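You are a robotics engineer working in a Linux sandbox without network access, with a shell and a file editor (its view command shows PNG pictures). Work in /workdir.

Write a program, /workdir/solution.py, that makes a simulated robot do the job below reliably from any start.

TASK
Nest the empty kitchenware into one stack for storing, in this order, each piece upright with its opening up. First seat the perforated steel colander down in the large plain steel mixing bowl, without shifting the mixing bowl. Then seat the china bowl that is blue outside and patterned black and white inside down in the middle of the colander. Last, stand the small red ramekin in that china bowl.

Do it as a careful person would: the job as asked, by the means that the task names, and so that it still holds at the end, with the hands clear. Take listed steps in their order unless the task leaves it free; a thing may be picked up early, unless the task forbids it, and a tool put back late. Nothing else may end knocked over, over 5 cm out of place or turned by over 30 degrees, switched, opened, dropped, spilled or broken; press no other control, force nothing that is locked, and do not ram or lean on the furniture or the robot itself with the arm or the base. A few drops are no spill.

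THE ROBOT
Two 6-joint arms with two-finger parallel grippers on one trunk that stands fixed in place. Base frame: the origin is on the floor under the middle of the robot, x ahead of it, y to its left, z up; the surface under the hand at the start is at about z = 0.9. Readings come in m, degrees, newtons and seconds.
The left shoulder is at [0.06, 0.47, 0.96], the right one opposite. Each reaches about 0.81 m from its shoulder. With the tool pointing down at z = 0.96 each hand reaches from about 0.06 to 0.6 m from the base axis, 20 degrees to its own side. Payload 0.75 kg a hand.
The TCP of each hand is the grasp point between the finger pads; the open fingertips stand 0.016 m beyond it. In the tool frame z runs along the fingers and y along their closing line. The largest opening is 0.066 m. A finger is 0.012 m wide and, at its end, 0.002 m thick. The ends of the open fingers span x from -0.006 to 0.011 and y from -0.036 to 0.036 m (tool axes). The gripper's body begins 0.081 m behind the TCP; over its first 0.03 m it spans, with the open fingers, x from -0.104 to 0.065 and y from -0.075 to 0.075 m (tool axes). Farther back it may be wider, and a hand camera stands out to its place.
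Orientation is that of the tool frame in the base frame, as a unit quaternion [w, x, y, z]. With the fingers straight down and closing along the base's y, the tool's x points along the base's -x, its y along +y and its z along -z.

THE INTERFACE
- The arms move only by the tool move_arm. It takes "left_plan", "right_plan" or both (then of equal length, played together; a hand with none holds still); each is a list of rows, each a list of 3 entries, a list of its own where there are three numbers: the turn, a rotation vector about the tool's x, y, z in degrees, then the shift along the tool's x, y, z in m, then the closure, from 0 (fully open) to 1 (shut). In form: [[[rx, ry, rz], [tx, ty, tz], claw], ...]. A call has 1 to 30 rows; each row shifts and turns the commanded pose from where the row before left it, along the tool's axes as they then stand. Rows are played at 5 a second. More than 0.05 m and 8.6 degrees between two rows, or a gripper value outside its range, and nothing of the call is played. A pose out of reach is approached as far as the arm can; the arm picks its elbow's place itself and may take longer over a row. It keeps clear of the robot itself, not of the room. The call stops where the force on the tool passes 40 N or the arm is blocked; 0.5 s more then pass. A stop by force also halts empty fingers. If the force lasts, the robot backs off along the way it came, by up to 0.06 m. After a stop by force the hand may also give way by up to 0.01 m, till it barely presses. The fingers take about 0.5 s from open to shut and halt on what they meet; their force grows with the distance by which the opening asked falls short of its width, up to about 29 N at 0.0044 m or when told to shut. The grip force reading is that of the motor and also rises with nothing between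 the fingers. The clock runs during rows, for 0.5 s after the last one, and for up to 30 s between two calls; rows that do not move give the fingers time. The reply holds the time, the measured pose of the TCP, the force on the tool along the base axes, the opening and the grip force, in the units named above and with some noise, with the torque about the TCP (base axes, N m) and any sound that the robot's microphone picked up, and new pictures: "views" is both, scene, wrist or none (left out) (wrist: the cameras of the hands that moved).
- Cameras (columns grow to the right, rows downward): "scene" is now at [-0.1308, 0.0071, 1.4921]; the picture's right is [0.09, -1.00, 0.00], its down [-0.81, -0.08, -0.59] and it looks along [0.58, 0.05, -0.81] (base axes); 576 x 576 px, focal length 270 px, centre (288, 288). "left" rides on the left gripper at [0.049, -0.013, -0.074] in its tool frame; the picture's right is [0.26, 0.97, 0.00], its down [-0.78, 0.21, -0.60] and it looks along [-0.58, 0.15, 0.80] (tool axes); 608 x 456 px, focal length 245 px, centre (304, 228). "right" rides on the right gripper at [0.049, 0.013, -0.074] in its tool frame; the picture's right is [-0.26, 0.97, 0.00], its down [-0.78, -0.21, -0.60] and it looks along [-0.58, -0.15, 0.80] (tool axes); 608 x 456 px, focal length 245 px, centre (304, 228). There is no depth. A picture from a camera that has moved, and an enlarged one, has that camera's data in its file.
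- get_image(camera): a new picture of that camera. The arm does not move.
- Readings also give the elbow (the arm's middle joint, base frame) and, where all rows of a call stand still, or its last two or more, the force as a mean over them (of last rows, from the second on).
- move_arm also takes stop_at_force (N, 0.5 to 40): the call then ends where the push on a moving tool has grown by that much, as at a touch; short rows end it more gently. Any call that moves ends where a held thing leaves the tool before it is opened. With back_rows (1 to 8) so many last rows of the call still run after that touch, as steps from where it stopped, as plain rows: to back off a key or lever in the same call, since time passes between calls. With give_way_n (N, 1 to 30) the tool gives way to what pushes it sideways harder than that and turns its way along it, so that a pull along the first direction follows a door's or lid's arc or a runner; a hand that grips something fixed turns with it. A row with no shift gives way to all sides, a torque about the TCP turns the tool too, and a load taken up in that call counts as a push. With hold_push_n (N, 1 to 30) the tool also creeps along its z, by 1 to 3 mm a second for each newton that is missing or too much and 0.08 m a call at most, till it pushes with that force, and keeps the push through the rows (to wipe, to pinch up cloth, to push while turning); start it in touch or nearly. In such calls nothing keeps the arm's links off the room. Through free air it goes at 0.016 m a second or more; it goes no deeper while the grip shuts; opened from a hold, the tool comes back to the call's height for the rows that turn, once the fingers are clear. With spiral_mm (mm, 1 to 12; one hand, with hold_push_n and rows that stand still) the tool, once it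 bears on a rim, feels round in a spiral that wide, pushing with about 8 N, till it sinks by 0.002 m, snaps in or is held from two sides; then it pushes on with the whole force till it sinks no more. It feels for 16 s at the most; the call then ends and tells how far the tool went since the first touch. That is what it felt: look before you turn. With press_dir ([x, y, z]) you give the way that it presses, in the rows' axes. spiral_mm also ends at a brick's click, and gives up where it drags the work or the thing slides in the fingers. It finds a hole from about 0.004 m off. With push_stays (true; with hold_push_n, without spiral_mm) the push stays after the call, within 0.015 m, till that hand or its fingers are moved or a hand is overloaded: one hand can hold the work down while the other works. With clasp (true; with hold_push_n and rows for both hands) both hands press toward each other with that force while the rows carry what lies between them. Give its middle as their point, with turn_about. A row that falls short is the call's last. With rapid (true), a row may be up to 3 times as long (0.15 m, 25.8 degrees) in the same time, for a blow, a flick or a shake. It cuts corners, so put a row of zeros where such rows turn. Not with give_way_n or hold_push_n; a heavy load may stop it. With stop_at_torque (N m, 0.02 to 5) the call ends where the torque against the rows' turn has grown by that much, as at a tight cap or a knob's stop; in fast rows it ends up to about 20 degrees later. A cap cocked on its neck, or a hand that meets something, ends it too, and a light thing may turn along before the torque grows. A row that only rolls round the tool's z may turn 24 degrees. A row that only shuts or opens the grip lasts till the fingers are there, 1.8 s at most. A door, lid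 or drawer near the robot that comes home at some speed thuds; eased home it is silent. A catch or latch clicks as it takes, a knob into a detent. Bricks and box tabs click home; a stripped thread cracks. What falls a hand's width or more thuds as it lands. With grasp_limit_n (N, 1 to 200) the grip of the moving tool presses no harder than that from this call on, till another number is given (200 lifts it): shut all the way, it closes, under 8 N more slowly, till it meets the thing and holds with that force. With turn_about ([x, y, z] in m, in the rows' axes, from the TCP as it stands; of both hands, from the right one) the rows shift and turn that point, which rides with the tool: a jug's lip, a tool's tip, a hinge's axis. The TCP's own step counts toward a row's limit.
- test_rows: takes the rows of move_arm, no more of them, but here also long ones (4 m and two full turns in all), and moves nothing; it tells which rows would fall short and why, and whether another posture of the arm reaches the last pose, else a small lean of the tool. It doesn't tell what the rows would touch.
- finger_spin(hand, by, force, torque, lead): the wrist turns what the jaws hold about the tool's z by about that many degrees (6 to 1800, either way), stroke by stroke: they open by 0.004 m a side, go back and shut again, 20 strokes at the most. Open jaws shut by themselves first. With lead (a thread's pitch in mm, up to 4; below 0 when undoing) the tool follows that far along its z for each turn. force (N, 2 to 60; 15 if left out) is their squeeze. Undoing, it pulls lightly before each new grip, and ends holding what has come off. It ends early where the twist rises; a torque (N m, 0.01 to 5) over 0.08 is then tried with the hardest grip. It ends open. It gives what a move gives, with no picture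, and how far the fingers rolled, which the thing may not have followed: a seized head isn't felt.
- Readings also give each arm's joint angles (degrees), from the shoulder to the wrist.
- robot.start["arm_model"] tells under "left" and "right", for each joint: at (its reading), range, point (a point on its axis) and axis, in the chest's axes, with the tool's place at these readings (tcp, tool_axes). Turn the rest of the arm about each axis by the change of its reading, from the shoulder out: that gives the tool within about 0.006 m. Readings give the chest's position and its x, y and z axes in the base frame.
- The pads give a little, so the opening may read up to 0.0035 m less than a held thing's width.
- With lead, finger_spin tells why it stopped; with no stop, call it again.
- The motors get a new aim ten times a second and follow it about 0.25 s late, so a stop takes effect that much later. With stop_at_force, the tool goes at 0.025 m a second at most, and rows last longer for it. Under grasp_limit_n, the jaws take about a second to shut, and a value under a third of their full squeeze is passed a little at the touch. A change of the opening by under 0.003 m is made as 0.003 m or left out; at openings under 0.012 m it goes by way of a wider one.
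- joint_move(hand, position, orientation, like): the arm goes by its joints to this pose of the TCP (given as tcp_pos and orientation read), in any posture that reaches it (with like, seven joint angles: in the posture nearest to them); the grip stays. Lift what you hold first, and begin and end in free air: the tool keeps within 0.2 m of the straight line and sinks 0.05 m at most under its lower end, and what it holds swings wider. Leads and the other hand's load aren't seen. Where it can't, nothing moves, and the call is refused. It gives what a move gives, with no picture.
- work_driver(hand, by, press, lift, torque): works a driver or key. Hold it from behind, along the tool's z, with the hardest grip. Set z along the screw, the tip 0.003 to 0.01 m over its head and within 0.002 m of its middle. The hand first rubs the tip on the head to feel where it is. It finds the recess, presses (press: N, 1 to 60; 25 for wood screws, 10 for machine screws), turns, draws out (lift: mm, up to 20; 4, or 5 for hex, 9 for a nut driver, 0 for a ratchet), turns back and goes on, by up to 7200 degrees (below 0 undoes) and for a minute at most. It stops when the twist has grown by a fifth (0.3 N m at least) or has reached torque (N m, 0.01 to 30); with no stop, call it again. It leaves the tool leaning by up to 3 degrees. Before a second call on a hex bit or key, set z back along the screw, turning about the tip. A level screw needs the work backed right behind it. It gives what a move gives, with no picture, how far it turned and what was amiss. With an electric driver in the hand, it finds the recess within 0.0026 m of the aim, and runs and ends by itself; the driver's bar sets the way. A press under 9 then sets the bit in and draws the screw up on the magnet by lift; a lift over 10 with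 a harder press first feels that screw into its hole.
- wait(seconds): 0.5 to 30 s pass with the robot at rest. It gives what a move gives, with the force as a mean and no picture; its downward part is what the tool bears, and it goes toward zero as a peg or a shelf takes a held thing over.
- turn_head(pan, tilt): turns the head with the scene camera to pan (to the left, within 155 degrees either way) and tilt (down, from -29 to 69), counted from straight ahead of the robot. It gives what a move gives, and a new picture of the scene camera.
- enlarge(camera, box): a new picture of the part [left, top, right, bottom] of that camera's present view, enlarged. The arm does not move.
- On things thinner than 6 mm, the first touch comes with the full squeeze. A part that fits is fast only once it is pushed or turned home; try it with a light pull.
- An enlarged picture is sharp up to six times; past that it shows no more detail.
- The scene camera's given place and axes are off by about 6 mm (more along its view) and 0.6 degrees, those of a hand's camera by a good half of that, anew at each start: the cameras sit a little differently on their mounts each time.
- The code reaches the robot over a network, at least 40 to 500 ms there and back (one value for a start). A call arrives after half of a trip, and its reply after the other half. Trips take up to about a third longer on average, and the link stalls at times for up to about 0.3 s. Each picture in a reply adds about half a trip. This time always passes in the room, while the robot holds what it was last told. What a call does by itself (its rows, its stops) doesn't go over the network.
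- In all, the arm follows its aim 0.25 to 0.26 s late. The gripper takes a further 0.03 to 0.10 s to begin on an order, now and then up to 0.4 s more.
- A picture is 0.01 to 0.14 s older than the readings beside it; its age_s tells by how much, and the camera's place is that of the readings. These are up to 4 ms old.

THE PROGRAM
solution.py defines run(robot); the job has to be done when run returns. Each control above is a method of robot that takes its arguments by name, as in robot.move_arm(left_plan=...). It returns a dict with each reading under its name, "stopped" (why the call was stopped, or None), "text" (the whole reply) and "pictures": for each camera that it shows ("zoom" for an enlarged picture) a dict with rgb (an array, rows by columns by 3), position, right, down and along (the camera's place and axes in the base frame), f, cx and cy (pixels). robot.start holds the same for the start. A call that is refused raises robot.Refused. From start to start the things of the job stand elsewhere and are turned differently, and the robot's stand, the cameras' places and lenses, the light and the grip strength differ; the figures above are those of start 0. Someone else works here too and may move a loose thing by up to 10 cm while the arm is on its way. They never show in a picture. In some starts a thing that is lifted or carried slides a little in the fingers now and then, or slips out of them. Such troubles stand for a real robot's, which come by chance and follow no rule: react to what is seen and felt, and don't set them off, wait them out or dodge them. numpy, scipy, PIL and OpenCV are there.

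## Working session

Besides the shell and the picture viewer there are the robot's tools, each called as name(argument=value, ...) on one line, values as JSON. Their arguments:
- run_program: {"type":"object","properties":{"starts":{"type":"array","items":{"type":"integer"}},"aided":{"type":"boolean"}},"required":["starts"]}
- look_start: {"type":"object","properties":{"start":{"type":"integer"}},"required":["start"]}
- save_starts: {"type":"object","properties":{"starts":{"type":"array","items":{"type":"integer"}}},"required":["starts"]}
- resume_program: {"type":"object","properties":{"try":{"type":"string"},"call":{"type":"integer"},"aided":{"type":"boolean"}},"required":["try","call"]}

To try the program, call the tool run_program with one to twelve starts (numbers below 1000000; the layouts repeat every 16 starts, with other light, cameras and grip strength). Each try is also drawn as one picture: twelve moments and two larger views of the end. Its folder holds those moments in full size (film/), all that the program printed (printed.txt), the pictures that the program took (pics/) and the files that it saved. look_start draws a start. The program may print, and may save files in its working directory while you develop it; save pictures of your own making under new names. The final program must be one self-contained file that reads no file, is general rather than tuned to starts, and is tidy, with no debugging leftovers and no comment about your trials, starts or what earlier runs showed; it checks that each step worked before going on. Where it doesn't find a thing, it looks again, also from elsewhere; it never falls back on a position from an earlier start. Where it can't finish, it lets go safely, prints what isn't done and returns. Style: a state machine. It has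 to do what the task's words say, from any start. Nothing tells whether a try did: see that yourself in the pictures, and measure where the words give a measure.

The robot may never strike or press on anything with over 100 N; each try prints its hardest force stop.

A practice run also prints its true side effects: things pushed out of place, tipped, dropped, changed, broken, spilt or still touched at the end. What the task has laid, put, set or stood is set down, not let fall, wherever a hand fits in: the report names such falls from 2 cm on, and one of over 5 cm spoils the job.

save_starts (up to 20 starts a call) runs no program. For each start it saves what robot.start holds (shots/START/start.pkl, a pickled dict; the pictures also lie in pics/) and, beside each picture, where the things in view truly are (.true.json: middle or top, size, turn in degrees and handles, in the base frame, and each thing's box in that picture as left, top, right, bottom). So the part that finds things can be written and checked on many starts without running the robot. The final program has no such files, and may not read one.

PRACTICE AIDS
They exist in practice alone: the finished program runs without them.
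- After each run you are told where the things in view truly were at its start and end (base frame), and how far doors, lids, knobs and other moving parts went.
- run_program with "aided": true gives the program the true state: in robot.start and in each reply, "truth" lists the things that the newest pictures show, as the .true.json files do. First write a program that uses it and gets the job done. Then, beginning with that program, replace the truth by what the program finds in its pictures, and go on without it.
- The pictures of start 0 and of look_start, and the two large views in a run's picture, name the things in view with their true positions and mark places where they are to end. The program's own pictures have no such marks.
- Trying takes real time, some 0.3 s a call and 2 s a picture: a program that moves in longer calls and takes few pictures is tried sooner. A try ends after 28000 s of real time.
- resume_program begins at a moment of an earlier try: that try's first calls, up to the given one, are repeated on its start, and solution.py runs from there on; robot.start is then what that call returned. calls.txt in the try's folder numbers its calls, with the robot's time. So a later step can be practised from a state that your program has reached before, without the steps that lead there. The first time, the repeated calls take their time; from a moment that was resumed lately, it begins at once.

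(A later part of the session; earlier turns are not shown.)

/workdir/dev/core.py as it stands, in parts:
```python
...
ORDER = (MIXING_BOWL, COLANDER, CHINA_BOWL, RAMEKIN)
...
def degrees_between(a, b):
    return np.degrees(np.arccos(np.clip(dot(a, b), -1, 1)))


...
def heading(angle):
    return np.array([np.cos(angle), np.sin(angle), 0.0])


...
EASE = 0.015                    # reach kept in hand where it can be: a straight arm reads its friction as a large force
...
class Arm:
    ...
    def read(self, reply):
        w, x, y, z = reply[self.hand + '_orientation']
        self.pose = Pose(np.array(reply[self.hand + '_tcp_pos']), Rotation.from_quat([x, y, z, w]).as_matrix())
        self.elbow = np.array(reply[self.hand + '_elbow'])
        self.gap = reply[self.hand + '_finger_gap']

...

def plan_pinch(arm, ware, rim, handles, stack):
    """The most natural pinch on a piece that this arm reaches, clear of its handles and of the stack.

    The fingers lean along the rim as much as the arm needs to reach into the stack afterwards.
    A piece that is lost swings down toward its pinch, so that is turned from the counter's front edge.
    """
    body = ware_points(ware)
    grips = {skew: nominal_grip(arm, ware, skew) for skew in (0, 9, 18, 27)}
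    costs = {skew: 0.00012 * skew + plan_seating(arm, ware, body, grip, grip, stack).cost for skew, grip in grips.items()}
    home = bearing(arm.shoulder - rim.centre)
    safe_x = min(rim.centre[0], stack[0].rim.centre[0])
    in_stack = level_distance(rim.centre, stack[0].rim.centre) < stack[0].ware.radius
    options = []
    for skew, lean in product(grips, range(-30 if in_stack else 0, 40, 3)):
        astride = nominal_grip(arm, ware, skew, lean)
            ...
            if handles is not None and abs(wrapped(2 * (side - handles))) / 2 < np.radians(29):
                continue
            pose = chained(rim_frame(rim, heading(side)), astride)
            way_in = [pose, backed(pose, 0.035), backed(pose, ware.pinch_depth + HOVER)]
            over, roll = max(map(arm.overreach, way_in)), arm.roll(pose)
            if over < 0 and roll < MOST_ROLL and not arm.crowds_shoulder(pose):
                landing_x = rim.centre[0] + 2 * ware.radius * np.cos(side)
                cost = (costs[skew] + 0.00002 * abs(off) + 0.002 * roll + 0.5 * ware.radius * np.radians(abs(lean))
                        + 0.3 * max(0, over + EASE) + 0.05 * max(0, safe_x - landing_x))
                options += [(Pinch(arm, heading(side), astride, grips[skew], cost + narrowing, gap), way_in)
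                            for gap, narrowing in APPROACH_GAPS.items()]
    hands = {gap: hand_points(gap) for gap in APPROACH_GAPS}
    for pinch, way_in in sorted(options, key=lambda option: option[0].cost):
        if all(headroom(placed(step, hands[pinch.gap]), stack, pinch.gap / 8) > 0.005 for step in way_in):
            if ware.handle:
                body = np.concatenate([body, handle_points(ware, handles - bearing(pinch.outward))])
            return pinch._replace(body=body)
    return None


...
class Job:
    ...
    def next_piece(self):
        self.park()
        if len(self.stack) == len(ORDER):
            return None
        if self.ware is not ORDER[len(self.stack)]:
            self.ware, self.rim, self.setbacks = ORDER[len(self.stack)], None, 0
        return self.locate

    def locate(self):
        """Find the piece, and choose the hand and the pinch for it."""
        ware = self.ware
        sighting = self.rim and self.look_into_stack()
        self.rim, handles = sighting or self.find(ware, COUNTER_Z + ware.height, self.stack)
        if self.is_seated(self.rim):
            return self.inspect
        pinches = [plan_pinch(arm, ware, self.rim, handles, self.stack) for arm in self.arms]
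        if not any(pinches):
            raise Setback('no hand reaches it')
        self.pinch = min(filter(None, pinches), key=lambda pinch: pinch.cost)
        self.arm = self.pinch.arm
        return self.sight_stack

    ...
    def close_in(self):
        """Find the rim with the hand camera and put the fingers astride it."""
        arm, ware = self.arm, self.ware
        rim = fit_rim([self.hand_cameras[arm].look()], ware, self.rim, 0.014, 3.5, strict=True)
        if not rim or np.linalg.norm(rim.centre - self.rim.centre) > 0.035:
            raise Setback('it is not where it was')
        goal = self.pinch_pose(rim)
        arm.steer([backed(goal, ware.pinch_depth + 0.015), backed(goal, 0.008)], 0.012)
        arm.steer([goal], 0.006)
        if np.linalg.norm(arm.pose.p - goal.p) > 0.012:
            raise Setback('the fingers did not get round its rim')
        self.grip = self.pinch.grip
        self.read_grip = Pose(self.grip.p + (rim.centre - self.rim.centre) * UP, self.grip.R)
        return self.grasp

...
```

View /workdir/pics/a.png

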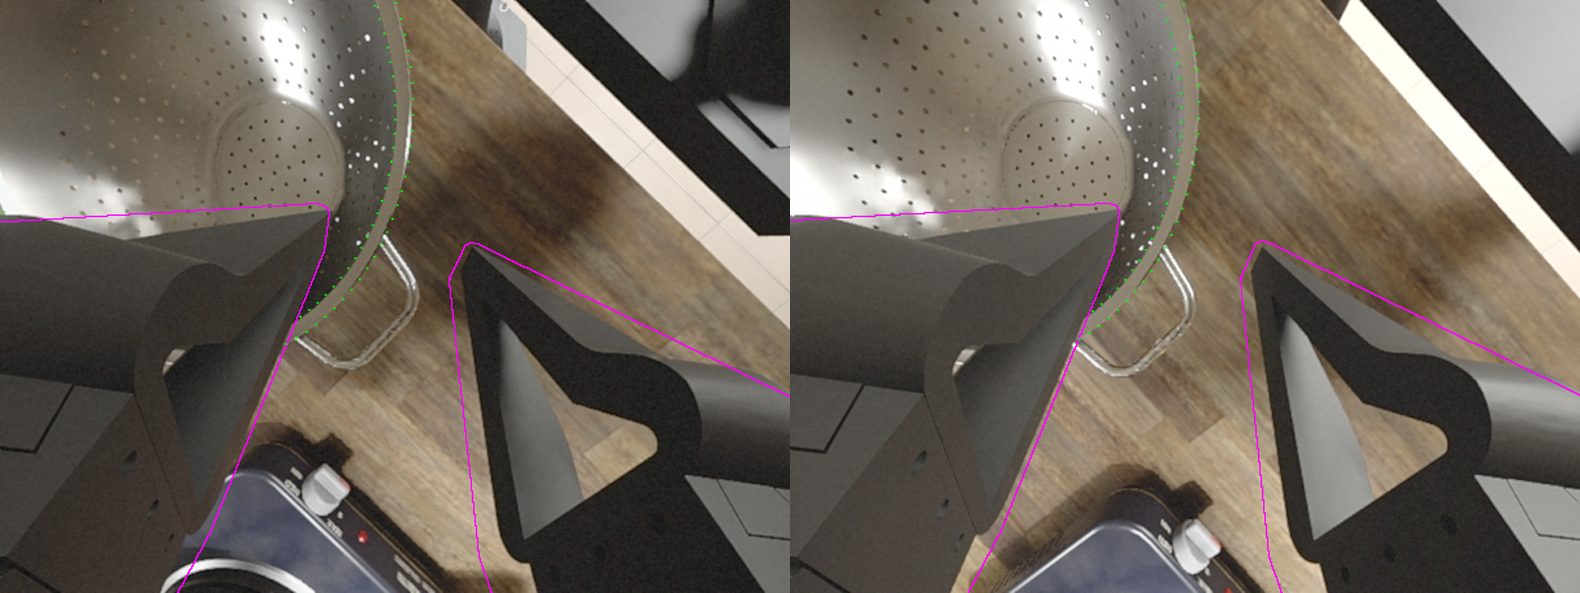

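```bash
cd /workdir/dev; mkdir -p old5; cp p*.py dev_tail.py old5/; python3 summ.py 11; python3 rel.py col 11; cat mk.sh; cat summ.py | head -60
```

```text
2(2) t=177 F=34 | col drop 8 t4>4 m0 | ser drop 18 t12>3 m1 | ram drop 25 t2>3 m1 || 1/974/3 1/971/3 1/962/3
       ramekin: it is not where it was
17(1) t=186 F=33 | col drop 5 t3>1 m3 | ser drop 11 t7>1 m3 | ram drop 5 t1>1 m3 || 0/974/1 3/971/1 0/963/1
       china bowl: it is not in the fingers
22(6) t=269 F=31 | col drop 5 t3>2 m4 | ser drop 10 t8>2 m4 | ram drop 5 t3>2 m4 || 0/974/2 5/971/2 0/962/2
       ramekin: a move ended early: stopped in row 6 (right hand): the held thing left the tool; the commanded pose is now the measured one
29(13) t=189 F=33 | col drop 6 t4>2 m0 | ser drop 13 t10>2 m0 | ram drop 7 t1>2 m0 || 1/974/2 4/971/2 1/963/2
       ramekin: it is not where it was
39(7) t=204 F=29 |  || 285/962/0 576/937/0 310/923/0
       colander: it is not in the fingers
       colander: it is not where it was
       colander: it is not where it was
       colander: it is not where it was
       colander: it is not where it was
       colander: it is not where it was
       colander: it is not where it was
       colander: it is not where it was
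       Not done: nesting the colander, the china bowl, the ramekin.
46(14) t=203 F=37 | col drop 21 t7>3 m3 | ser drop 15 t11>1 m2 | ram drop 19 t7>1 m2 || 0/974/1 5/971/1 1/963/1
62(14) t=164 F=39 | col drop 9 t5>3 m1 | ser drop 13 t11>1 m1 | ram drop 23 t7>1 m1 || 0/974/1 4/971/1 1/963/1
72(8) t=156 F=32 | col drop 12 t4>3 m2 | ram drop 1 t2>3 m2 || 0/974/3 2/971/3 1/963/3
       china bowl: a move ended early: stopped in row 7 (right hand): the held thing left the tool; the commanded pose is now the measured one
11_start2 col t 4 | h  0, -1 p  4, -7 t 2 m  0 t0 | h  3,  7 p  4, -7 t 2 m  0 t0 | h  3,  7 p  6, -8 t 2 m  0 t0 | h  6, 56 p  6, -8 t 4 m  0 t0 | h  9, 89 p  6, -8 t 4 m  0 t0
1_start17 col t 3 | h  0, -1 p  5, -5 t 1 m  0 t0 | h  3,  8 p  5, -5 t 1 m  0 t0 | h  3,  8 p  5, -5 t 1 m  0 t0 | h 10, 61 p  5, -5 t 1 m  0 t0 | h  6, 68 p  5, -5 t 1 m  0 t0
1_start22 col t 3 | h -0, -1 p  4, -5 t 2 m  0 t0 | h  5,  9 p  4, -5 t 2 m  0 t0 | h  5, 10 p  4, -5 t 2 m  0 t0 | h 13, 54 p  4, -5 t 2 m  0 t0 | h 13, 61 p  4, -5 t 2 m  0 t0
1_start29 col t 4 | h  0,  4 p  6, -5 t 2 m  1 t0 | h  3, 15 p  6, -5 t 3 m  0 t1 | h  3, 18 p  7, -6 t 2 m  1 t0 | h 10, 62 p  7, -6 t 2 m  1 t0 | h 13, 89 p  7, -6 t 2 m  1 t0
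1_start46 col t 7 | h -0, -3 p  3,-18 t 3 m -3 t1 | h  3,  9 p  3,-19 t 3 m -3 t2 | h  3, 12 p  5,-21 t 2 m -2 t0 | h  9, 55 p  5,-21 t 3 m -2 t0 | h  9, 71 p  5,-21 t 3 m -2 t0
1_start62 col t 5 | h -0, -2 p  4, -9 t 3 m -0 t0 | h  3, 11 p  3, -9 t 4 m -0 t0 | h  3, 15 p  4, -9 t 3 m -0 t0 | h 13, 67 p  4, -9 t 3 m -0 t0 | h  9, 71 p  4, -9 t 3 m -0 t0
1_start72 col t 4 | h -1,  0 p  2,-11 t 2 m -2 t0 | h  2,  8 p  2,-11 t 3 m -2 t0 | h  2, 11 p  3,-12 t 3 m -2 t0 | h 10, 63 p  3,-12 t 3 m -2 t0 | h  5, 62 p  3,-12 t 3 m -2 t0
#!/bin/sh
cd /workdir/dev
cat p1_base.py p2_vision.py p3_arm.py p4_plan.py p5_job.py > core.py
if [ "$1" = final ]; then cp core.py ../solution.py; else cat core.py dev_tail.py > ../solution.py; fi
python3 -m py_compile ../solution.py
"""summ.py RUN...: one line for each aided try"""
import sys, glob, pickle, re, numpy as np
N=['steel mixing bowl','colander','serving bowl','ramekin']
for a in sys.argv[1:]:
    for d in sorted(glob.glob(f'/workdir/runs/{int(a):03d}_start*'),key=lambda s:int(s.split('start')[1])):
        st=int(d.split('start')[1])
        try: L=pickle.load(open(d+'/log.pkl','rb'))['log']
        except Exception as e: print(st,'no log'); continue
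        T={}; hist=[]; F=0; drops=[]; rel=None; shifts=[]; m0=None
        for x in L:
            if x['cams']:
                for t in x.get('truth') or []: T[t['name']]=t
            if m0 is None and N[0] in T: m0=np.array(T[N[0]]['centre'])
            if x['call']=='move_arm':
                h='left' if 'left_plan' in x['kw'] else 'right'; F=max(F,np.linalg.norm(x[h+'_force']))
            hist.append({k:(np.array(v['centre']),v['tilt']) for k,v in T.items() if k in N})
        txt=open(d+'/dev.txt').read().split('\n'); n=0; out=[]; pend=None
        for l in txt:
            m=re.match(r'   #(\d+)',l)
            if m:
                n=int(m.group(1))
                if pend and pend[2] and 'fit' in l:
                    k=pend[0]; a_,b_=hist[pend[1]][k],hist[n][k]
                    out.append(f"{k[:3]} drop {(a_[0][2]-b_[0][2])*1000:.0f} t{a_[1]}>{b_[1]} m{np.linalg.norm((hist[n][N[0]][0]-m0)[:2])*1000:.0f}"); pend=None
            if l.startswith('== release'):
                pend=[{'col':N[1],'chi':N[2],'ram':N[3]}[l.split()[2][:3]],n,False]
            if l.startswith('== inspect') and pend: pend[2]=True
        e=hist[-1]
        off=' '.join(f"{np.linalg.norm((e[N[k]][0]-e[N[k-1]][0])[:2])*1000:.0f}/{e[N[k]][0][2]*1000:.0f}/{e[N[k]][1]}" for k in(1,2,3))
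        clock=[x['clock'] for x in L if 'clock' in x][-1]
        print(f"{st}({st%16}) t={clock:.0f} F={F:.0f} | {' | '.join(out)} || {off}")
        for l in txt:
            if l and l[0] not in ' =' and l!='All pieces are nested.': print('      ',l[:200])
```

```bash
cd /workdir/dev; python3 - <<'E'
import re
p=open('p5_job.py').read()
p=p.replace("ware, self.rim, 0.014, 3.5, strict=True)\n        if not rim or np.linalg.norm(rim.centre - self.rim.centre)","ware, self.rim, 0.014, 3.5, strict=not self.setbacks)\n        if not rim or np.linalg.norm(rim.centre - self.rim.centre)")
p=p.replace("""        pinches = [plan_pinch(arm, ware, self.rim, handles, self.stack) for arm in self.arms]
""","""        failed = self.pinch if self.setbacks >= 3 else None
        pinches = [plan_pinch(arm, ware, self.rim, handles, self.stack, failed) for arm in self.arms]
""")
p=p.replace("self.ware, self.rim, self.setbacks = ORDER[len(self.stack)], None, 0","self.ware, self.rim, self.pinch, self.setbacks = ORDER[len(self.stack)], None, None, 0")
open('p5_job.py','w').write(p)
p=open('p4_plan.py').read()
p=p.replace("def plan_pinch(arm, ware, rim, handles, stack):","def plan_pinch(arm, ware, rim, handles, stack, failed=None):")
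p=p.replace("""    A piece that is lost swings down toward its pinch, so that is turned from the counter's front edge.
""","""    A piece that is lost swings down toward its pinch, so that is turned from the counter's front edge.
    A pinch like the failed one is taken only if there is no good other one.
""")
p=p.replace("""                        + 0.3 * max(0, over + EASE) + 0.05 * max(0, safe_x - landing_x))
""","""                        + 0.3 * max(0, over + EASE) + 0.05 * max(0, safe_x - landing_x))
                if failed and failed.arm is arm and degrees_between(failed.outward, heading(side)) < 22:
                    cost += 0.02
""")
open('p4_plan.py','w').write(p)
E
./mk.sh; grep -n "failed" core.py
```

```text
674:def plan_pinch(arm, ware, rim, handles, stack, failed=None):
679:    A pinch like the failed one is taken only if there is no good other one.
701:                if failed and failed.arm is arm and degrees_between(failed.outward, heading(side)) < 22:
1084:        failed = self.pinch if self.setbacks >= 3 else None
1085:        pinches = [plan_pinch(arm, ware, self.rim, handles, self.stack, failed) for arm in self.arms]
```

run_program(starts=[39,100,101,102,103,104,105,106,107,108,109,110], aided=true)

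```text
start 39: the program ran to its end; ended at 222 s after 144 calls; force stops 0; side effects: none; picture: runs/012_start39/film.png
truly, at the start (base frame, m): colander middle [0.46, 0.23, 0.962], turned -90.0 degrees; steel mixing bowl middle [0.398, -0.125, 0.962], turned -174.0 degrees; serving bowl middle [0.365, -0.418, 0.937], turned -7.0 degrees; ramekin middle [0.634, -0.264, 0.923], turned 123.0 degrees; hot plate knob middle [0.62, 0.437, 0.942], turned to -90.0 degrees (shut -90.0, open 90.0); tea towel middle [0.415, 0.761, 0.903], its own corners [[0.315, 0.634, 0.901], [0.321, 0.634, 0.903], [0.32, 0.642, 0.904], [0.317, 0.645, 0.907]], 26% lying open; left table drawer middle [0.499, 0.54, 0.765], slid to 0.0 (shut 0.0, open 0.34)
truly, at the end (base frame, m): colander middle [0.399, -0.124, 0.974], turned -77.0 degrees; steel mixing bowl middle [0.399, -0.124, 0.962], turned -175.0 degrees; serving bowl middle [0.403, -0.122, 0.971], turned -60.0 degrees; ramekin middle [0.403, -0.123, 0.962], turned 163.0 degrees; pork rind middle [0.605, -0.525, 0.946], turned -72.0 degrees; pork rind middle [0.631, -0.526, 0.957], turned -104.0 degrees; hot plate knob middle [0.62, 0.437, 0.942], turned to -90.0 degrees (shut -90.0, open 90.0); pork rind middle [0.631, -0.535, 0.939], turned -68.0 degrees; tea towel middle [0.415, 0.761, 0.903], its own corners [[0.315, 0.634, 0.901], [0.321, 0.634, 0.903], [0.32, 0.642, 0.904], [0.317, 0.645, 0.907]], 26% lying open; pork rind middle [0.654, -0.491, 0.945], turned -147.0 degrees; pork rind middle [0.658, -0.467, 0.948], turned -142.0 degrees; pork rind middle [0.637, -0.567, 0.931], turned -36.0 degrees; pork rind middle [0.65, -0.579, 0.95], turned -49.0 degrees; pork rind middle [0.654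, -0.514, 0.933], turned -166.0 degrees; pork rind middle [0.671, -0.543, 0.958], turned 22.0 degrees; pork rind middle [0.664, -0.558, 0.941], turned -25.0 degrees
truly, parts that move: hot plate knob turns from -90 (shut) to 90 (open) degrees: -90 at the start, -90 to -90 on the way, -90 at the end; left table drawer slides from 0 (shut) to 340 (open) mm: 0 at the start, 0 to 0 on the way, 0 at the end; blender speed dial turns from -60 (shut) to 60 (open) degrees: -60 at the start, -60 to -60 on the way, -60 at the end; blender pulse button slides from 0 (shut) to 3 (open) mm: -0 at the start, -0 to -0 on the way, -0 at the end; middle table drawer slides from 0 (shut) to 340 (open) mm: 0 at the start, 0 to 0 on the way, 0 at the end; right table drawer slides from 0 (shut) to 340 (open) mm: 0 at the start, 0 to 0 on the way, 0 at the end
colander: it is not in the fingers
All pieces are nested.

start 100: the program ran to its end; ended at 150 s after 113 calls; force stops 0; side effects: none; picture: runs/012_start100/film.png
truly, at the start (base frame, m): colander middle [0.424, 0.349, 0.962], turned 7.0 degrees; steel mixing bowl middle [0.37, 0.062, 0.962], turned 178.0 degrees; serving bowl middle [0.34, -0.226, 0.937], turned 39.0 degrees; ramekin middle [0.579, -0.126, 0.923], turned 40.0 degrees; pork rind middle [0.581, -0.376, 0.957], turned -104.0 degrees; pork rind middle [0.6, -0.429, 0.95], turned -49.0 degrees; pork rind middle [0.581, -0.385, 0.939], turned -68.0 degrees; hot plate knob middle [0.57, 0.587, 0.942], turned to -90.0 degrees (shut -90.0, open 90.0); pork rind middle [0.587, -0.417, 0.931], turned -36.0 degrees; pork rind middle [0.614, -0.408, 0.941], turned -25.0 degrees; pork rind middle [0.621, -0.393, 0.958], turned 22.0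 degrees; pork rind middle [0.619, -0.38, 0.941], turned 174.0 degrees; pork rind middle [0.634, -0.428, 0.949], turned -23.0 degrees; large glass bowl middle [0.615, -0.375, 0.938], turned -90.0 degrees; pork rind middle [0.608, -0.317, 0.948], turned -142.0 degrees; corn tortilla middle [0.596, -0.601, 0.906], its own corners [[0.543, -0.548, 0.906], [0.543, -0.654, 0.906], [0.649, -0.654, 0.906], [0.649, -0.548, 0.906]], 100% lying open
truly, at the end (base frame, m): colander middle [0.371, 0.061, 0.974], turned 36.0 degrees; steel mixing bowl middle [0.371, 0.061, 0.962], turned 178.0 degrees; serving bowl middle [0.372, 0.062, 0.971], turned 7.0 degrees; ramekin middle [0.372, 0.061, 0.963], turned 60.0 degrees; pork rind middle [0.581, -0.376, 0.957], turned -104.0 degrees; pork rind middle [0.6, -0.429, 0.95], turned -49.0 degrees; hot plate knob middle [0.57, 0.587, 0.942], turned to -90.0 degrees (shut -90.0, open 90.0); pork rind middle [0.621, -0.393, 0.958], turned 22.0 degrees; pork rind middle [0.604, -0.341, 0.945], turned -147.0 degrees; pork rind middle [0.619, -0.38, 0.941], turned 174.0 degrees; pork rind middle [0.634, -0.428, 0.949], turned -23.0 degrees; large glass bowl middle [0.615, -0.375, 0.938], turned -90.0 degrees; pork rind middle [0.608, -0.317, 0.948], turned -142.0 degrees; corn tortilla middle [0.596, -0.601, 0.906], its own corners [[0.543, -0.548, 0.906], [0.543, -0.654, 0.906], [0.649, -0.654, 0.906], [0.649, -0.548, 0.906]], 100% lying open; corn tortilla middle [0.595, -0.614, 0.908], its own corners [[0.521, -0.604, 0.908], [0.585, -0.688, 0.907], [0.67, -0.625, 0.908], [0.605, -0.539, 0.908]], 100% lying open; pork rind middle [0.649, -0.398, 0.943], turned 63.0 degrees
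truly, parts that move: hot plate knob turns from -90 (shut) to 90 (open) degrees: -90 at the start, -90 to -90 on the way, -90 at the end; left table drawer slides from 0 (shut) to 340 (open) mm: 0 at the start, 0 to 0 on the way, 0 at the end; blender speed dial turns from -60 (shut) to 60 (open) degrees: -60 at the start, -60 to -60 on the way, -60 at the end; middle table drawer slides from 0 (shut) to 340 (open) mm: 0 at the start, 0 to 0 on the way, 0 at the end; blender pulse button slides from 0 (shut) to 3 (open) mm: -0 at the start, -0 to -0 on the way, -0 at the end; right table drawer slides from 0 (shut) to 340 (open) mm: 0 at the start, 0 to 0 on the way, 0 at the end
All pieces are nested.

start 101: the program ran to its end; ended at 190 s after 116 calls; force stops 0; side effects: none; picture: runs/012_start101/film.png
truly, at the start (base frame, m): colander middle [0.41, 0.28, 0.962], turned -90.0 degrees; steel mixing bowl middle [0.4, 0.0, 0.962], turned -90.0 degrees; serving bowl middle [0.326, -0.28, 0.937], turned -119.0 degrees; ramekin middle [0.603, -0.296, 0.923], turned 146.0 degrees; pork rind middle [0.555, -0.475, 0.946], turned -72.0 degrees; pork rind middle [0.581, -0.476, 0.957], turned -104.0 degrees; hot plate knob middle [0.57, 0.487, 0.942], turned to -90.0 degrees (shut -90.0, open 90.0); pork rind middle [0.581, -0.485, 0.939], turned -68.0 degrees; pork rind middle [0.586, -0.43, 0.934], turned -150.0 degrees; pork rind middle [0.587, -0.517, 0.931], turned -36.0 degrees; pork rind middle [0.6, -0.529, 0.95], turned -49.0 degrees; pork rind middle [0.604, -0.441, 0.945], turned -147.0 degrees; pork rind middle [0.608, -0.417, 0.948], turned -142.0 degrees; pork rind middle [0.604, -0.464, 0.933], turned -166.0 degrees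; pork rind middle [0.621, -0.493, 0.958], turned 22.0 degrees; pork rind middle [0.614, -0.508, 0.941], turned -25.0 degrees
truly, at the end (base frame, m): colander middle [0.398, -0.001, 0.974], turned -81.0 degrees; steel mixing bowl middle [0.398, 0.0, 0.962], turned -86.0 degrees; serving bowl middle [0.403, 0.001, 0.971], turned 166.0 degrees; ramekin middle [0.403, 0.0, 0.962], turned 178.0 degrees; pork rind middle [0.555, -0.475, 0.946], turned -72.0 degrees; pork rind middle [0.581, -0.476, 0.957], turned -104.0 degrees; hot plate knob middle [0.57, 0.487, 0.942], turned to -90.0 degrees (shut -90.0, open 90.0); pork rind middle [0.581, -0.485, 0.939], turned -68.0 degrees; pork rind middle [0.586, -0.43, 0.934], turned -150.0 degrees; pork rind middle [0.587, -0.517, 0.931], turned -36.0 degrees; pork rind middle [0.6, -0.529, 0.95], turned -49.0 degrees; pork rind middle [0.604, -0.441, 0.945], turned -147.0 degrees; pork rind middle [0.608, -0.417, 0.948], turned -142.0 degrees; pork rind middle [0.604, -0.464, 0.933], turned -166.0 degrees; pork rind middle [0.621, -0.493, 0.958], turned 22.0 degrees; pork rind middle [0.614, -0.508, 0.941], turned -25.0 degrees
truly, parts that move: hot plate knob turns from -90 (shut) to 90 (open) degrees: -90 at the start, -90 to -90 on the way, -90 at the end; left table drawer slides from 0 (shut) to 340 (open) mm: 0 at the start, 0 to 0 on the way, 0 at the end; blender speed dial turns from -60 (shut) to 60 (open) degrees: -60 at the start, -60 to -60 on the way, -60 at the end; blender pulse button slides from 0 (shut) to 3 (open) mm: -0 at the start, -0 to -0 on the way, -0 at the end; middle table drawer slides from 0 (shut) to 340 (open) mm: 0 at the start, 0 to 0 on the way, 0 at the end; right table drawer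 slides from 0 (shut) to 340 (open) mm: 0 at the start, 0 to 0 on the way, 0 at the end
All pieces are nested.

start 102: the program ran to its end; ended at 202 s after 114 calls; force stops 0; side effects: none; picture: runs/012_start102/film.png
truly, at the start (base frame, m): colander middle [0.41, 0.18, 0.962], turned -90.0 degrees; steel mixing bowl middle [0.4, -0.1, 0.962], turned -90.0 degrees; serving bowl middle [0.368, -0.43, 0.937], turned 78.0 degrees; ramekin middle [0.668, -0.308, 0.923], turned -177.0 degrees; hot plate knob middle [0.57, 0.387, 0.942], turned to -90.0 degrees (shut -90.0, open 90.0); tea towel middle [0.365, 0.711, 0.903], its own corners [[0.265, 0.584, 0.901], [0.271, 0.584, 0.903], [0.27, 0.592, 0.904], [0.267, 0.595, 0.907]], 26% lying open; left table drawer middle [0.449, 0.49, 0.765], slid to 0.0 (shut 0.0, open 0.34); saucepan middle [0.664, 0.498, 1.032], turned 142.0 degrees; blender lid middle [0.695, -0.099, 1.248], turned 89.0 degrees; clear filler cap middle [0.695, -0.098, 1.245], turned 89.0 degrees; blender speed dial middle [0.599, -0.084, 0.948], turned to -60.0 degrees (shut -60.0, open 60.0); blender jar middle [0.695, -0.111, 1.138], turned 89.0 degrees
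truly, at the end (base frame, m): colander middle [0.402, -0.099, 0.974], turned -64.0 degrees; steel mixing bowl middle [0.402, -0.099, 0.962], turned -88.0 degrees; serving bowl middle [0.402, -0.096, 0.971], turned 55.0 degrees; ramekin middle [0.401, -0.096, 0.963], turned -163.0 degrees; hot plate knob middle [0.57, 0.387, 0.942], turned to -90.0 degrees (shut -90.0, open 90.0); tea towel middle [0.365, 0.711, 0.903], its own corners [[0.265, 0.584, 0.901], [0.271, 0.584, 0.903], [0.27, 0.592, 0.904], [0.267, 0.595, 0.907]], 26% lying open; pork rind middle [0.581, -0.576, 0.957], turned -104.0 degrees; pork rind middle [0.586, -0.53, 0.934], turned -150.0 degrees; pork rind middle [0.608, -0.517, 0.948], turned -142.0 degrees; pork rind middle [0.604, -0.542, 0.945], turned -147.0 degrees; pork rind middle [0.604, -0.565, 0.933], turned -166.0 degrees; pork rind middle [0.587, -0.617, 0.931], turned -36.0 degrees; pork rind middle [0.621, -0.593, 0.958], turned 22.0 degrees; pork rind middle [0.6, -0.629, 0.95], turned -49.0 degrees; large glass bowl middle [0.615, -0.575, 0.938], turned -90.0 degrees; pork rind middle [0.619, -0.58, 0.941], turned 174.0 degrees
truly, parts that move: hot plate knob turns from -90 (shut) to 90 (open) degrees: -90 at the start, -90 to -90 on the way, -90 at the end; left table drawer slides from 0 (shut) to 340 (open) mm: 0 at the start, 0 to 0 on the way, 0 at the end; blender speed dial turns from -60 (shut) to 60 (open) degrees: -60 at the start, -60 to -60 on the way, -60 at the end; blender pulse button slides from 0 (shut) to 3 (open) mm: -0 at the start, -0 to -0 on the way, -0 at the end; middle table drawer slides from 0 (shut) to 340 (open) mm: 0 at the start, 0 to 0 on the way, 0 at the end; right table drawer slides from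 0 (shut) to 340 (open) mm: 0 at the start, 0 to 0 on the way, 0 at the end
All pieces are nested.

start 103: the program ran to its end; ended at 155 s after 123 calls; force stops 0; side effects: none; picture: runs/012_start103/film.png
truly, at the start (base frame, m): colander middle [0.46, 0.23, 0.962], turned -90.0 degrees; steel mixing bowl middle [0.398, -0.125, 0.962], turned -174.0 degrees; serving bowl middle [0.365, -0.418, 0.937], turned -7.0 degrees; ramekin middle [0.634, -0.264, 0.923], turned 123.0 degrees; hot plate knob middle [0.62, 0.437, 0.942], turned to -90.0 degrees (shut -90.0, open 90.0); tea towel middle [0.415, 0.761, 0.903], its own corners [[0.315, 0.634, 0.901], [0.321, 0.634, 0.903], [0.32, 0.642, 0.904], [0.317, 0.645, 0.907]], 26% lying open; left table drawer middle [0.499, 0.54, 0.765], slid to 0.0 (shut 0.0, open 0.34)
truly, at the end (base frame, m): colander middle [0.4, -0.126, 0.974], turned -69.0 degrees; steel mixing bowl middle [0.399, -0.126, 0.962], turned -173.0 degrees; serving bowl middle [0.403, -0.127, 0.971], turned -48.0 degrees; ramekin middle [0.404, -0.127, 0.962], turned 145.0 degrees; pork rind middle [0.605, -0.525, 0.946], turned -73.0 degrees; pork rind middle [0.631, -0.526, 0.957], turned -104.0 degrees; hot plate knob middle [0.62, 0.437, 0.942], turned to -90.0 degrees (shut -90.0, open 90.0); pork rind middle [0.631, -0.535, 0.939], turned -68.0 degrees; tea towel middle [0.415, 0.761, 0.903], its own corners [[0.315, 0.634, 0.901], [0.321, 0.634, 0.903], [0.32, 0.642, 0.904], [0.317, 0.645, 0.907]], 26% lying open; pork rind middle [0.654, -0.492, 0.945], turned -147.0 degrees; pork rind middle [0.658, -0.467, 0.948], turned -142.0 degrees; pork rind middle [0.637, -0.567, 0.931], turned -36.0 degrees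; pork rind middle [0.65, -0.579, 0.95], turned -49.0 degrees; pork rind middle [0.654, -0.515, 0.933], turned -166.0 degrees; pork rind middle [0.671, -0.543, 0.958], turned 22.0 degrees; pork rind middle [0.663, -0.558, 0.941], turned -25.0 degrees
truly, parts that move: hot plate knob turns from -90 (shut) to 90 (open) degrees: -90 at the start, -90 to -90 on the way, -90 at the end; left table drawer slides from 0 (shut) to 340 (open) mm: 0 at the start, 0 to 0 on the way, 0 at the end; blender speed dial turns from -60 (shut) to 60 (open) degrees: -60 at the start, -60 to -60 on the way, -60 at the end; blender pulse button slides from 0 (shut) to 3 (open) mm: -0 at the start, -0 to -0 on the way, -0 at the end; middle table drawer slides from 0 (shut) to 340 (open) mm: 0 at the start, 0 to 0 on the way, 0 at the end; right table drawer slides from 0 (shut) to 340 (open) mm: 0 at the start, 0 to 0 on the way, 0 at the end
All pieces are nested.

start 104: the program ran to its end; ended at 160 s after 114 calls; force stops 0; side effects: none; picture: runs/012_start104/film.png
truly, at the start (base frame, m): colander middle [0.41, 0.23, 0.962], turned -90.0 degrees; steel mixing bowl middle [0.4, -0.05, 0.962], turned -90.0 degrees; serving bowl middle [0.39, -0.369, 0.937], turned 27.0 degrees; ramekin middle [0.644, -0.27, 0.923], turned 148.0 degrees; hot plate knob middle [0.57, 0.437, 0.942], turned to -90.0 degrees (shut -90.0, open 90.0); tea towel middle [0.365, 0.761, 0.903], its own corners [[0.265, 0.634, 0.901], [0.271, 0.634, 0.903], [0.27, 0.642, 0.904], [0.267, 0.645, 0.907]], 26% lying open; left table drawer middle [0.449, 0.54, 0.765], slid to 0.0 (shut 0.0, open 0.34); saucepan middle [0.664, 0.548, 1.032], turned 142.0 degrees; blender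 pulse button middle [0.603, -0.08, 0.949], slid to -0.0 (shut 0.0, open 0.003); blender lid middle [0.695, -0.049, 1.248], turned 89.0 degrees; clear filler cap middle [0.695, -0.048, 1.245], turned 89.0 degrees
truly, at the end (base frame, m): colander middle [0.4, -0.051, 0.974], turned -84.0 degrees; steel mixing bowl middle [0.4, -0.051, 0.962], turned -89.0 degrees; serving bowl middle [0.404, -0.048, 0.971], turned -15.0 degrees; ramekin middle [0.403, -0.049, 0.962], turned -159.0 degrees; pork rind middle [0.555, -0.525, 0.946], turned -73.0 degrees; pork rind middle [0.581, -0.526, 0.957], turned -104.0 degrees; hot plate knob middle [0.57, 0.437, 0.942], turned to -90.0 degrees (shut -90.0, open 90.0); pork rind middle [0.581, -0.535, 0.939], turned -68.0 degrees; pork rind middle [0.586, -0.48, 0.934], turned -150.0 degrees; pork rind middle [0.608, -0.467, 0.948], turned -142.0 degrees; pork rind middle [0.604, -0.492, 0.945], turned -147.0 degrees; pork rind middle [0.587, -0.567, 0.931], turned -36.0 degrees; pork rind middle [0.604, -0.515, 0.933], turned -166.0 degrees; pork rind middle [0.6, -0.579, 0.95], turned -49.0 degrees; pork rind middle [0.621, -0.543, 0.958], turned 22.0 degrees; pork rind middle [0.619, -0.53, 0.941], turned 174.0 degrees
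truly, parts that move: hot plate knob turns from -90 (shut) to 90 (open) degrees: -90 at the start, -90 to -90 on the way, -90 at the end; left table drawer slides from 0 (shut) to 340 (open) mm: 0 at the start, 0 to 0 on the way, 0 at the end; blender pulse button slides from 0 (shut) to 3 (open) mm: -0 at the start, -0 to -0 on the way, -0 at the end; blender speed dial turns from -60 (shut) to 60 (open) degrees: -60 at the start, -60 to -60 on the way, -60 at the end; middle table drawer slides from 0 (shut) to 340 (open) mm: 0 at the start, 0 to 0 on the way, 0 at the end; right table drawer slides from 0 (shut) to 340 (open) mm: 0 at the start, 0 to 0 on the way, 0 at the end
All pieces are nested.

start 105: the program ran to its end; ended at 145 s after 113 calls; force stops 0; side effects: none; picture: runs/012_start105/film.png
truly, at the start (base frame, m): colander middle [0.41, 0.28, 0.962], turned -90.0 degrees; steel mixing bowl middle [0.4, 0.0, 0.962], turned -90.0 degrees; serving bowl middle [0.331, -0.352, 0.937], turned -52.0 degrees; ramekin middle [0.652, -0.199, 0.923], turned 77.0 degrees; pork rind middle [0.555, -0.475, 0.946], turned -72.0 degrees; pork rind middle [0.581, -0.476, 0.957], turned -104.0 degrees; hot plate knob middle [0.57, 0.487, 0.942], turned to -90.0 degrees (shut -90.0, open 90.0); pork rind middle [0.581, -0.485, 0.939], turned -68.0 degrees; pork rind middle [0.586, -0.43, 0.934], turned -150.0 degrees; pork rind middle [0.587, -0.517, 0.931], turned -36.0 degrees; pork rind middle [0.6, -0.529, 0.95], turned -49.0 degrees; pork rind middle [0.604, -0.441, 0.945], turned -147.0 degrees; pork rind middle [0.608, -0.417, 0.948], turned -142.0 degrees; pork rind middle [0.604, -0.464, 0.933], turned -166.0 degrees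; pork rind middle [0.621, -0.493, 0.958], turned 22.0 degrees; pork rind middle [0.614, -0.508, 0.941], turned -25.0 degrees
truly, at the end (base frame, m): colander middle [0.4, 0.0, 0.974], turned -81.0 degrees; steel mixing bowl middle [0.399, 0.0, 0.962], turned -91.0 degrees; serving bowl middle [0.402, 0.005, 0.971], turned -81.0 degrees; ramekin middle [0.402, 0.005, 0.963], turned 113.0 degrees; pork rind middle [0.555, -0.475, 0.946], turned -72.0 degrees; pork rind middle [0.581, -0.476, 0.957], turned -104.0 degrees; hot plate knob middle [0.57, 0.487, 0.942], turned to -90.0 degrees (shut -90.0, open 90.0); pork rind middle [0.581, -0.485, 0.939], turned -68.0 degrees; pork rind middle [0.587, -0.517, 0.931], turned -36.0 degrees; pork rind middle [0.6, -0.529, 0.95], turned -49.0 degrees; pork rind middle [0.604, -0.441, 0.945], turned -147.0 degrees; pork rind middle [0.608, -0.417, 0.948], turned -142.0 degrees; pork rind middle [0.621, -0.493, 0.958], turned 22.0 degrees; pork rind middle [0.614, -0.508, 0.941], turned -25.0 degrees; pork rind middle [0.619, -0.48, 0.941], turned 174.0 degrees; large glass bowl middle [0.615, -0.475, 0.938], turned -90.0 degrees
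truly, parts that move: hot plate knob turns from -90 (shut) to 90 (open) degrees: -90 at the start, -90 to -90 on the way, -90 at the end; left table drawer slides from 0 (shut) to 340 (open) mm: 0 at the start, 0 to 0 on the way, 0 at the end; blender speed dial turns from -60 (shut) to 60 (open) degrees: -60 at the start, -60 to -60 on the way, -60 at the end; blender pulse button slides from 0 (shut) to 3 (open) mm: -0 at the start, -0 to -0 on the way, -0 at the end; middle table drawer slides from 0 (shut) to 340 (open) mm: 0 at the start, 0 to 0 on the way, 0 at the end; right table drawer slides from 0 (shut) to 340 (open) mm: 0 at the start, 0 to 0 on the way, 0 at the end
All pieces are nested.

start 106: the program ran to its end; ended at 205 s after 144 calls; force stops 0; side effects: none; picture: runs/012_start106/film.png
truly, at the start (base frame, m): colander middle [0.41, 0.23, 0.962], turned -90.0 degrees; steel mixing bowl middle [0.378, -0.082, 0.962], turned 1.0 degrees; serving bowl middle [0.326, -0.382, 0.937], turned 96.0 degrees; ramekin middle [0.643, -0.227, 0.923], turned 154.0 degrees; hot plate knob middle [0.57, 0.437, 0.942], turned to -90.0 degrees (shut -90.0, open 90.0); tea towel middle [0.365, 0.761, 0.903], its own corners [[0.265, 0.634, 0.901], [0.271, 0.634, 0.903], [0.27, 0.642, 0.904], [0.267, 0.645, 0.907]], 26% lying open; blender pulse button middle [0.603, -0.08, 0.949], slid to -0.0 (shut 0.0, open 0.003); blender lid middle [0.695, -0.049, 1.248], turned 89.0 degrees; clear filler cap middle [0.695, -0.048, 1.245], turned 89.0 degrees; left table drawer middle [0.449, 0.54, 0.765], slid to 0.0 (shut 0.0, open 0.34); blender jar middle [0.695, -0.061, 1.138], turned 89.0 degrees; blender speed dial middle [0.599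, -0.034, 0.948], turned to -60.0 degrees (shut -60.0, open 60.0); saucepan middle [0.664, 0.548, 1.032], turned 142.0 degrees
truly, at the end (base frame, m): colander middle [0.378, -0.083, 0.974], turned -95.0 degrees; steel mixing bowl middle [0.378, -0.083, 0.962], turned 2.0 degrees; serving bowl middle [0.378, -0.087, 0.971], turned 75.0 degrees; ramekin middle [0.378, -0.088, 0.963], turned -139.0 degrees; pork rind middle [0.555, -0.525, 0.946], turned -73.0 degrees; pork rind middle [0.581, -0.526, 0.957], turned -104.0 degrees; hot plate knob middle [0.57, 0.437, 0.942], turned to -90.0 degrees (shut -90.0, open 90.0); pork rind middle [0.581, -0.535, 0.939], turned -68.0 degrees; pork rind middle [0.586, -0.48, 0.934], turned -150.0 degrees; pork rind middle [0.608, -0.467, 0.948], turned -142.0 degrees; pork rind middle [0.604, -0.492, 0.945], turned -147.0 degrees; pork rind middle [0.587, -0.567, 0.931], turned -36.0 degrees; pork rind middle [0.604, -0.515, 0.933], turned -166.0 degrees; pork rind middle [0.6, -0.579, 0.95], turned -49.0 degrees; pork rind middle [0.621, -0.543, 0.958], turned 22.0 degrees; pork rind middle [0.613, -0.558, 0.941], turned -25.0 degrees
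truly, parts that move: hot plate knob turns from -90 (shut) to 90 (open) degrees: -90 at the start, -90 to -90 on the way, -90 at the end; blender pulse button slides from 0 (shut) to 3 (open) mm: -0 at the start, -0 to -0 on the way, -0 at the end; left table drawer slides from 0 (shut) to 340 (open) mm: 0 at the start, 0 to 0 on the way, 0 at the end; blender speed dial turns from -60 (shut) to 60 (open) degrees: -60 at the start, -60 to -60 on the way, -60 at the end; middle table drawer slides from 0 (shut) to 340 (open) mm: 0 at the start, 0 to 0 on the way, 0 at the end; right table drawer slides from 0 (shut) to 340 (open) mm: 0 at the start, 0 to 0 on the way, 0 at the end
colander: it is not in the fingers
All pieces are nested.

start 107: the program ran to its end; ended at 162 s after 113 calls; force stops 0; side effects: none; picture: runs/012_start107/film.png
truly, at the start (base frame, m): colander middle [0.41, 0.28, 0.962], turned -90.0 degrees; steel mixing bowl middle [0.4, 0.0, 0.962], turned -90.0 degrees; serving bowl middle [0.362, -0.327, 0.937], turned 75.0 degrees; ramekin middle [0.614, -0.273, 0.923], turned -94.0 degrees; pork rind middle [0.555, -0.475, 0.946], turned -72.0 degrees; pork rind middle [0.581, -0.476, 0.957], turned -104.0 degrees; hot plate knob middle [0.57, 0.487, 0.942], turned to -90.0 degrees (shut -90.0, open 90.0); pork rind middle [0.567, -0.46, 0.932], turned -95.0 degrees; pork rind middle [0.581, -0.485, 0.939], turned -68.0 degrees; pork rind middle [0.586, -0.43, 0.934], turned -150.0 degrees; pork rind middle [0.587, -0.517, 0.931], turned -36.0 degrees; pork rind middle [0.6, -0.529, 0.95], turned -49.0 degrees; pork rind middle [0.604, -0.441, 0.945], turned -147.0 degrees; pork rind middle [0.608, -0.417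, 0.948], turned -142.0 degrees; pork rind middle [0.604, -0.464, 0.933], turned -166.0 degrees; pork rind middle [0.621, -0.493, 0.958], turned 22.0 degrees
truly, at the end (base frame, m): colander middle [0.401, 0.0, 0.974], turned -83.0 degrees; steel mixing bowl middle [0.4, 0.0, 0.962], turned -89.0 degrees; serving bowl middle [0.404, 0.002, 0.971], turned 33.0 degrees; ramekin middle [0.405, 0.002, 0.963], turned -57.0 degrees; pork rind middle [0.555, -0.475, 0.946], turned -72.0 degrees; pork rind middle [0.581, -0.476, 0.957], turned -104.0 degrees; hot plate knob middle [0.57, 0.487, 0.942], turned to -90.0 degrees (shut -90.0, open 90.0); pork rind middle [0.581, -0.485, 0.939], turned -68.0 degrees; pork rind middle [0.587, -0.517, 0.931], turned -36.0 degrees; pork rind middle [0.6, -0.529, 0.95], turned -49.0 degrees; pork rind middle [0.621, -0.493, 0.958], turned 22.0 degrees; pork rind middle [0.614, -0.508, 0.941], turned -25.0 degrees; pork rind middle [0.619, -0.48, 0.941], turned 174.0 degrees; large glass bowl middle [0.615, -0.475, 0.938], turned -90.0 degrees; pork rind middle [0.638, -0.454, 0.944], turned 141.0 degrees; pork rind middle [0.634, -0.528, 0.949], turned -23.0 degrees
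truly, parts that move: hot plate knob turns from -90 (shut) to 90 (open) degrees: -90 at the start, -90 to -90 on the way, -90 at the end; left table drawer slides from 0 (shut) to 340 (open) mm: 0 at the start, 0 to 0 on the way, 0 at the end; blender speed dial turns from -60 (shut) to 60 (open) degrees: -60 at the start, -60 to -60 on the way, -60 at the end; blender pulse button slides from 0 (shut) to 3 (open) mm: -0 at the start, -0 to -0 on the way, -0 at the end; middle table drawer slides from 0 (shut) to 340 (open) mm: 0 at the start, 0 to 0 on the way, 0 at the end; right table drawer slides from 0 (shut) to 340 (open) mm: 0 at the start, 0 to 0 on the way, 0 at the end
All pieces are nested.

start 108: the program ran to its end; ended at 197 s after 123 calls; force stops 0; side effects: none; picture: runs/012_start108/film.png
truly, at the start (base frame, m): colander middle [0.46, 0.28, 0.962], turned -90.0 degrees; steel mixing bowl middle [0.45, 0.0, 0.962], turned -90.0 degrees; serving bowl middle [0.448, -0.295, 0.937], turned -179.0 degrees; ramekin middle [0.696, -0.283, 0.923], turned 78.0 degrees; pork rind middle [0.605, -0.475, 0.946], turned -72.0 degrees; hot plate knob middle [0.62, 0.487, 0.942], turned to -90.0 degrees (shut -90.0, open 90.0); pork rind middle [0.631, -0.476, 0.957], turned -104.0 degrees; pork rind middle [0.631, -0.485, 0.939], turned -68.0 degrees; pork rind middle [0.636, -0.43, 0.934], turned -150.0 degrees; pork rind middle [0.637, -0.517, 0.931], turned -36.0 degrees; pork rind middle [0.65, -0.529, 0.95], turned -49.0 degrees; pork rind middle [0.654, -0.441, 0.945], turned -147.0 degrees; pork rind middle [0.658, -0.417, 0.948], turned -142.0 degrees; pork rind middle [0.654, -0.464, 0.933], turned -166.0 degrees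; pork rind middle [0.671, -0.493, 0.958], turned 22.0 degrees; pork rind middle [0.664, -0.508, 0.941], turned -25.0 degrees
truly, at the end (base frame, m): colander middle [0.451, 0.0, 0.974], turned -85.0 degrees; steel mixing bowl middle [0.451, 0.0, 0.962], turned -90.0 degrees; serving bowl middle [0.456, 0.001, 0.971], turned 112.0 degrees; ramekin middle [0.456, 0.0, 0.962], turned 115.0 degrees; pork rind middle [0.631, -0.476, 0.957], turned -104.0 degrees; hot plate knob middle [0.62, 0.487, 0.942], turned to -90.0 degrees (shut -90.0, open 90.0); pork rind middle [0.631, -0.485, 0.939], turned -68.0 degrees; pork rind middle [0.637, -0.517, 0.931], turned -36.0 degrees; pork rind middle [0.65, -0.529, 0.95], turned -49.0 degrees; pork rind middle [0.658, -0.417, 0.948], turned -142.0 degrees; pork rind middle [0.671, -0.493, 0.958], turned 22.0 degrees; pork rind middle [0.664, -0.508, 0.941], turned -25.0 degrees; pork rind middle [0.669, -0.48, 0.941], turned 174.0 degrees; large glass bowl middle [0.665, -0.475, 0.938], turned -90.0 degrees; pork rind middle [0.684, -0.528, 0.949], turned -23.0 degrees; pork rind middle [0.688, -0.454, 0.944], turned 141.0 degrees
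truly, parts that move: hot plate knob turns from -90 (shut) to 90 (open) degrees: -90 at the start, -90 to -90 on the way, -90 at the end; left table drawer slides from 0 (shut) to 340 (open) mm: 0 at the start, 0 to 0 on the way, 0 at the end; blender speed dial turns from -60 (shut) to 60 (open) degrees: -60 at the start, -60 to -60 on the way, -60 at the end; blender pulse button slides from 0 (shut) to 3 (open) mm: -0 at the start, -0 to -0 on the way, -0 at the end; middle table drawer slides from 0 (shut) to 340 (open) mm: 0 at the start, 0 to 0 on the way, 0 at the end; right table drawer slides from 0 (shut) to 340 (open) mm: 0 at the start, 0 to 0 on the way, 0 at the end
All pieces are nested.

start 109: the program ran to its end; ended at 199 s after 130 calls; force stops 0; side effects: none; picture: runs/012_start109/film.png
truly, at the start (base frame, m): colander middle [0.41, 0.28, 0.962], turned -90.0 degrees; steel mixing bowl middle [0.4, 0.0, 0.962], turned -90.0 degrees; serving bowl middle [0.379, -0.328, 0.937], turned 103.0 degrees; ramekin middle [0.568, -0.256, 0.923], turned -26.0 degrees; hot plate knob middle [0.57, 0.487, 0.942], turned to -90.0 degrees (shut -90.0, open 90.0); tea towel middle [0.365, 0.811, 0.903], its own corners [[0.265, 0.684, 0.901], [0.271, 0.684, 0.903], [0.27, 0.692, 0.904], [0.267, 0.695, 0.907]], 26% lying open; left table drawer middle [0.449, 0.59, 0.765], slid to 0.0 (shut 0.0, open 0.34); saucepan middle [0.664, 0.598, 1.032], turned 142.0 degrees
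truly, at the end (base frame, m): colander middle [0.401, 0.001, 0.974], turned -85.0 degrees; steel mixing bowl middle [0.401, 0.002, 0.962], turned -91.0 degrees; serving bowl middle [0.399, 0.002, 0.971], turned 73.0 degrees; ramekin middle [0.399, 0.002, 0.963], turned 9.0 degrees; pork rind middle [0.555, -0.475, 0.946], turned -73.0 degrees; pork rind middle [0.581, -0.476, 0.957], turned -104.0 degrees; hot plate knob middle [0.57, 0.487, 0.942], turned to -90.0 degrees (shut -90.0, open 90.0); pork rind middle [0.581, -0.485, 0.939], turned -68.0 degrees; pork rind middle [0.587, -0.517, 0.931], turned -36.0 degrees; pork rind middle [0.6, -0.529, 0.95], turned -49.0 degrees; pork rind middle [0.604, -0.442, 0.945], turned -147.0 degrees; pork rind middle [0.608, -0.417, 0.948], turned -142.0 degrees; pork rind middle [0.604, -0.465, 0.933], turned -166.0 degrees; pork rind middle [0.621, -0.493, 0.958], turned 22.0 degrees; pork rind middle [0.613, -0.508, 0.941], turned -25.0 degrees; pork rind middle [0.619, -0.48, 0.941], turned 174.0 degrees
truly, parts that move: hot plate knob turns from -90 (shut) to 90 (open) degrees: -90 at the start, -90 to -90 on the way, -90 at the end; left table drawer slides from 0 (shut) to 340 (open) mm: 0 at the start, 0 to 0 on the way, 0 at the end; blender speed dial turns from -60 (shut) to 60 (open) degrees: -60 at the start, -60 to -60 on the way, -60 at the end; blender pulse button slides from 0 (shut) to 3 (open) mm: -0 at the start, -0 to -0 on the way, -0 at the end; middle table drawer slides from 0 (shut) to 340 (open) mm: 0 at the start, 0 to 0 on the way, 0 at the end; right table drawer slides from 0 (shut) to 340 (open) mm: 0 at the start, 0 to 0 on the way, 0 at the end
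china bowl: it is not in the fingers
All pieces are nested.

start 110: the program ran to its end; ended at 202 s after 131 calls; force stops 0; side effects: ramekin was let fall 2 cm into its place; picture: runs/012_start110/film.png
truly, at the start (base frame, m): colander middle [0.51, 0.28, 0.962], turned -90.0 degrees; steel mixing bowl middle [0.5, 0.0, 0.962], turned -90.0 degrees; serving bowl middle [0.444, -0.284, 0.937], turned 2.0 degrees; ramekin middle [0.647, -0.232, 0.923], turned -31.0 degrees; hot plate knob middle [0.67, 0.487, 0.942], turned to -90.0 degrees (shut -90.0, open 90.0); pork rind middle [0.681, -0.476, 0.957], turned -104.0 degrees; pork rind middle [0.681, -0.485, 0.939], turned -68.0 degrees
truly, at the end (base frame, m): colander middle [0.5, 0.0, 0.974], turned -86.0 degrees; steel mixing bowl middle [0.5, 0.001, 0.962], turned -90.0 degrees; serving bowl middle [0.503, 0.004, 0.971], turned -50.0 degrees; ramekin middle [0.502, 0.005, 0.962], turned -4.0 degrees; hot plate knob middle [0.67, 0.487, 0.942], turned to -90.0 degrees (shut -90.0, open 90.0); pork rind middle [0.681, -0.476, 0.957], turned -104.0 degrees; pork rind middle [0.681, -0.485, 0.939], turned -68.0 degrees
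truly, parts that move: hot plate knob turns from -90 (shut) to 90 (open) degrees: -90 at the start, -90 to -90 on the way, -90 at the end; left table drawer slides from 0 (shut) to 340 (open) mm: 0 at the start, 0 to 0 on the way, 0 at the end; blender speed dial turns from -60 (shut) to 60 (open) degrees: -60 at the start, -60 to -60 on the way, -60 at the end; blender pulse button slides from 0 (shut) to 3 (open) mm: -0 at the start, -0 to -0 on the way, -0 at the end; middle table drawer slides from 0 (shut) to 340 (open) mm: 0 at the start, 0 to 0 on the way, 0 at the end; right table drawer slides from 0 (shut) to 340 (open) mm: 0 at the start, 0 to 0 on the way, 0 at the end
colander: it is not where it was
All pieces are nested.
```

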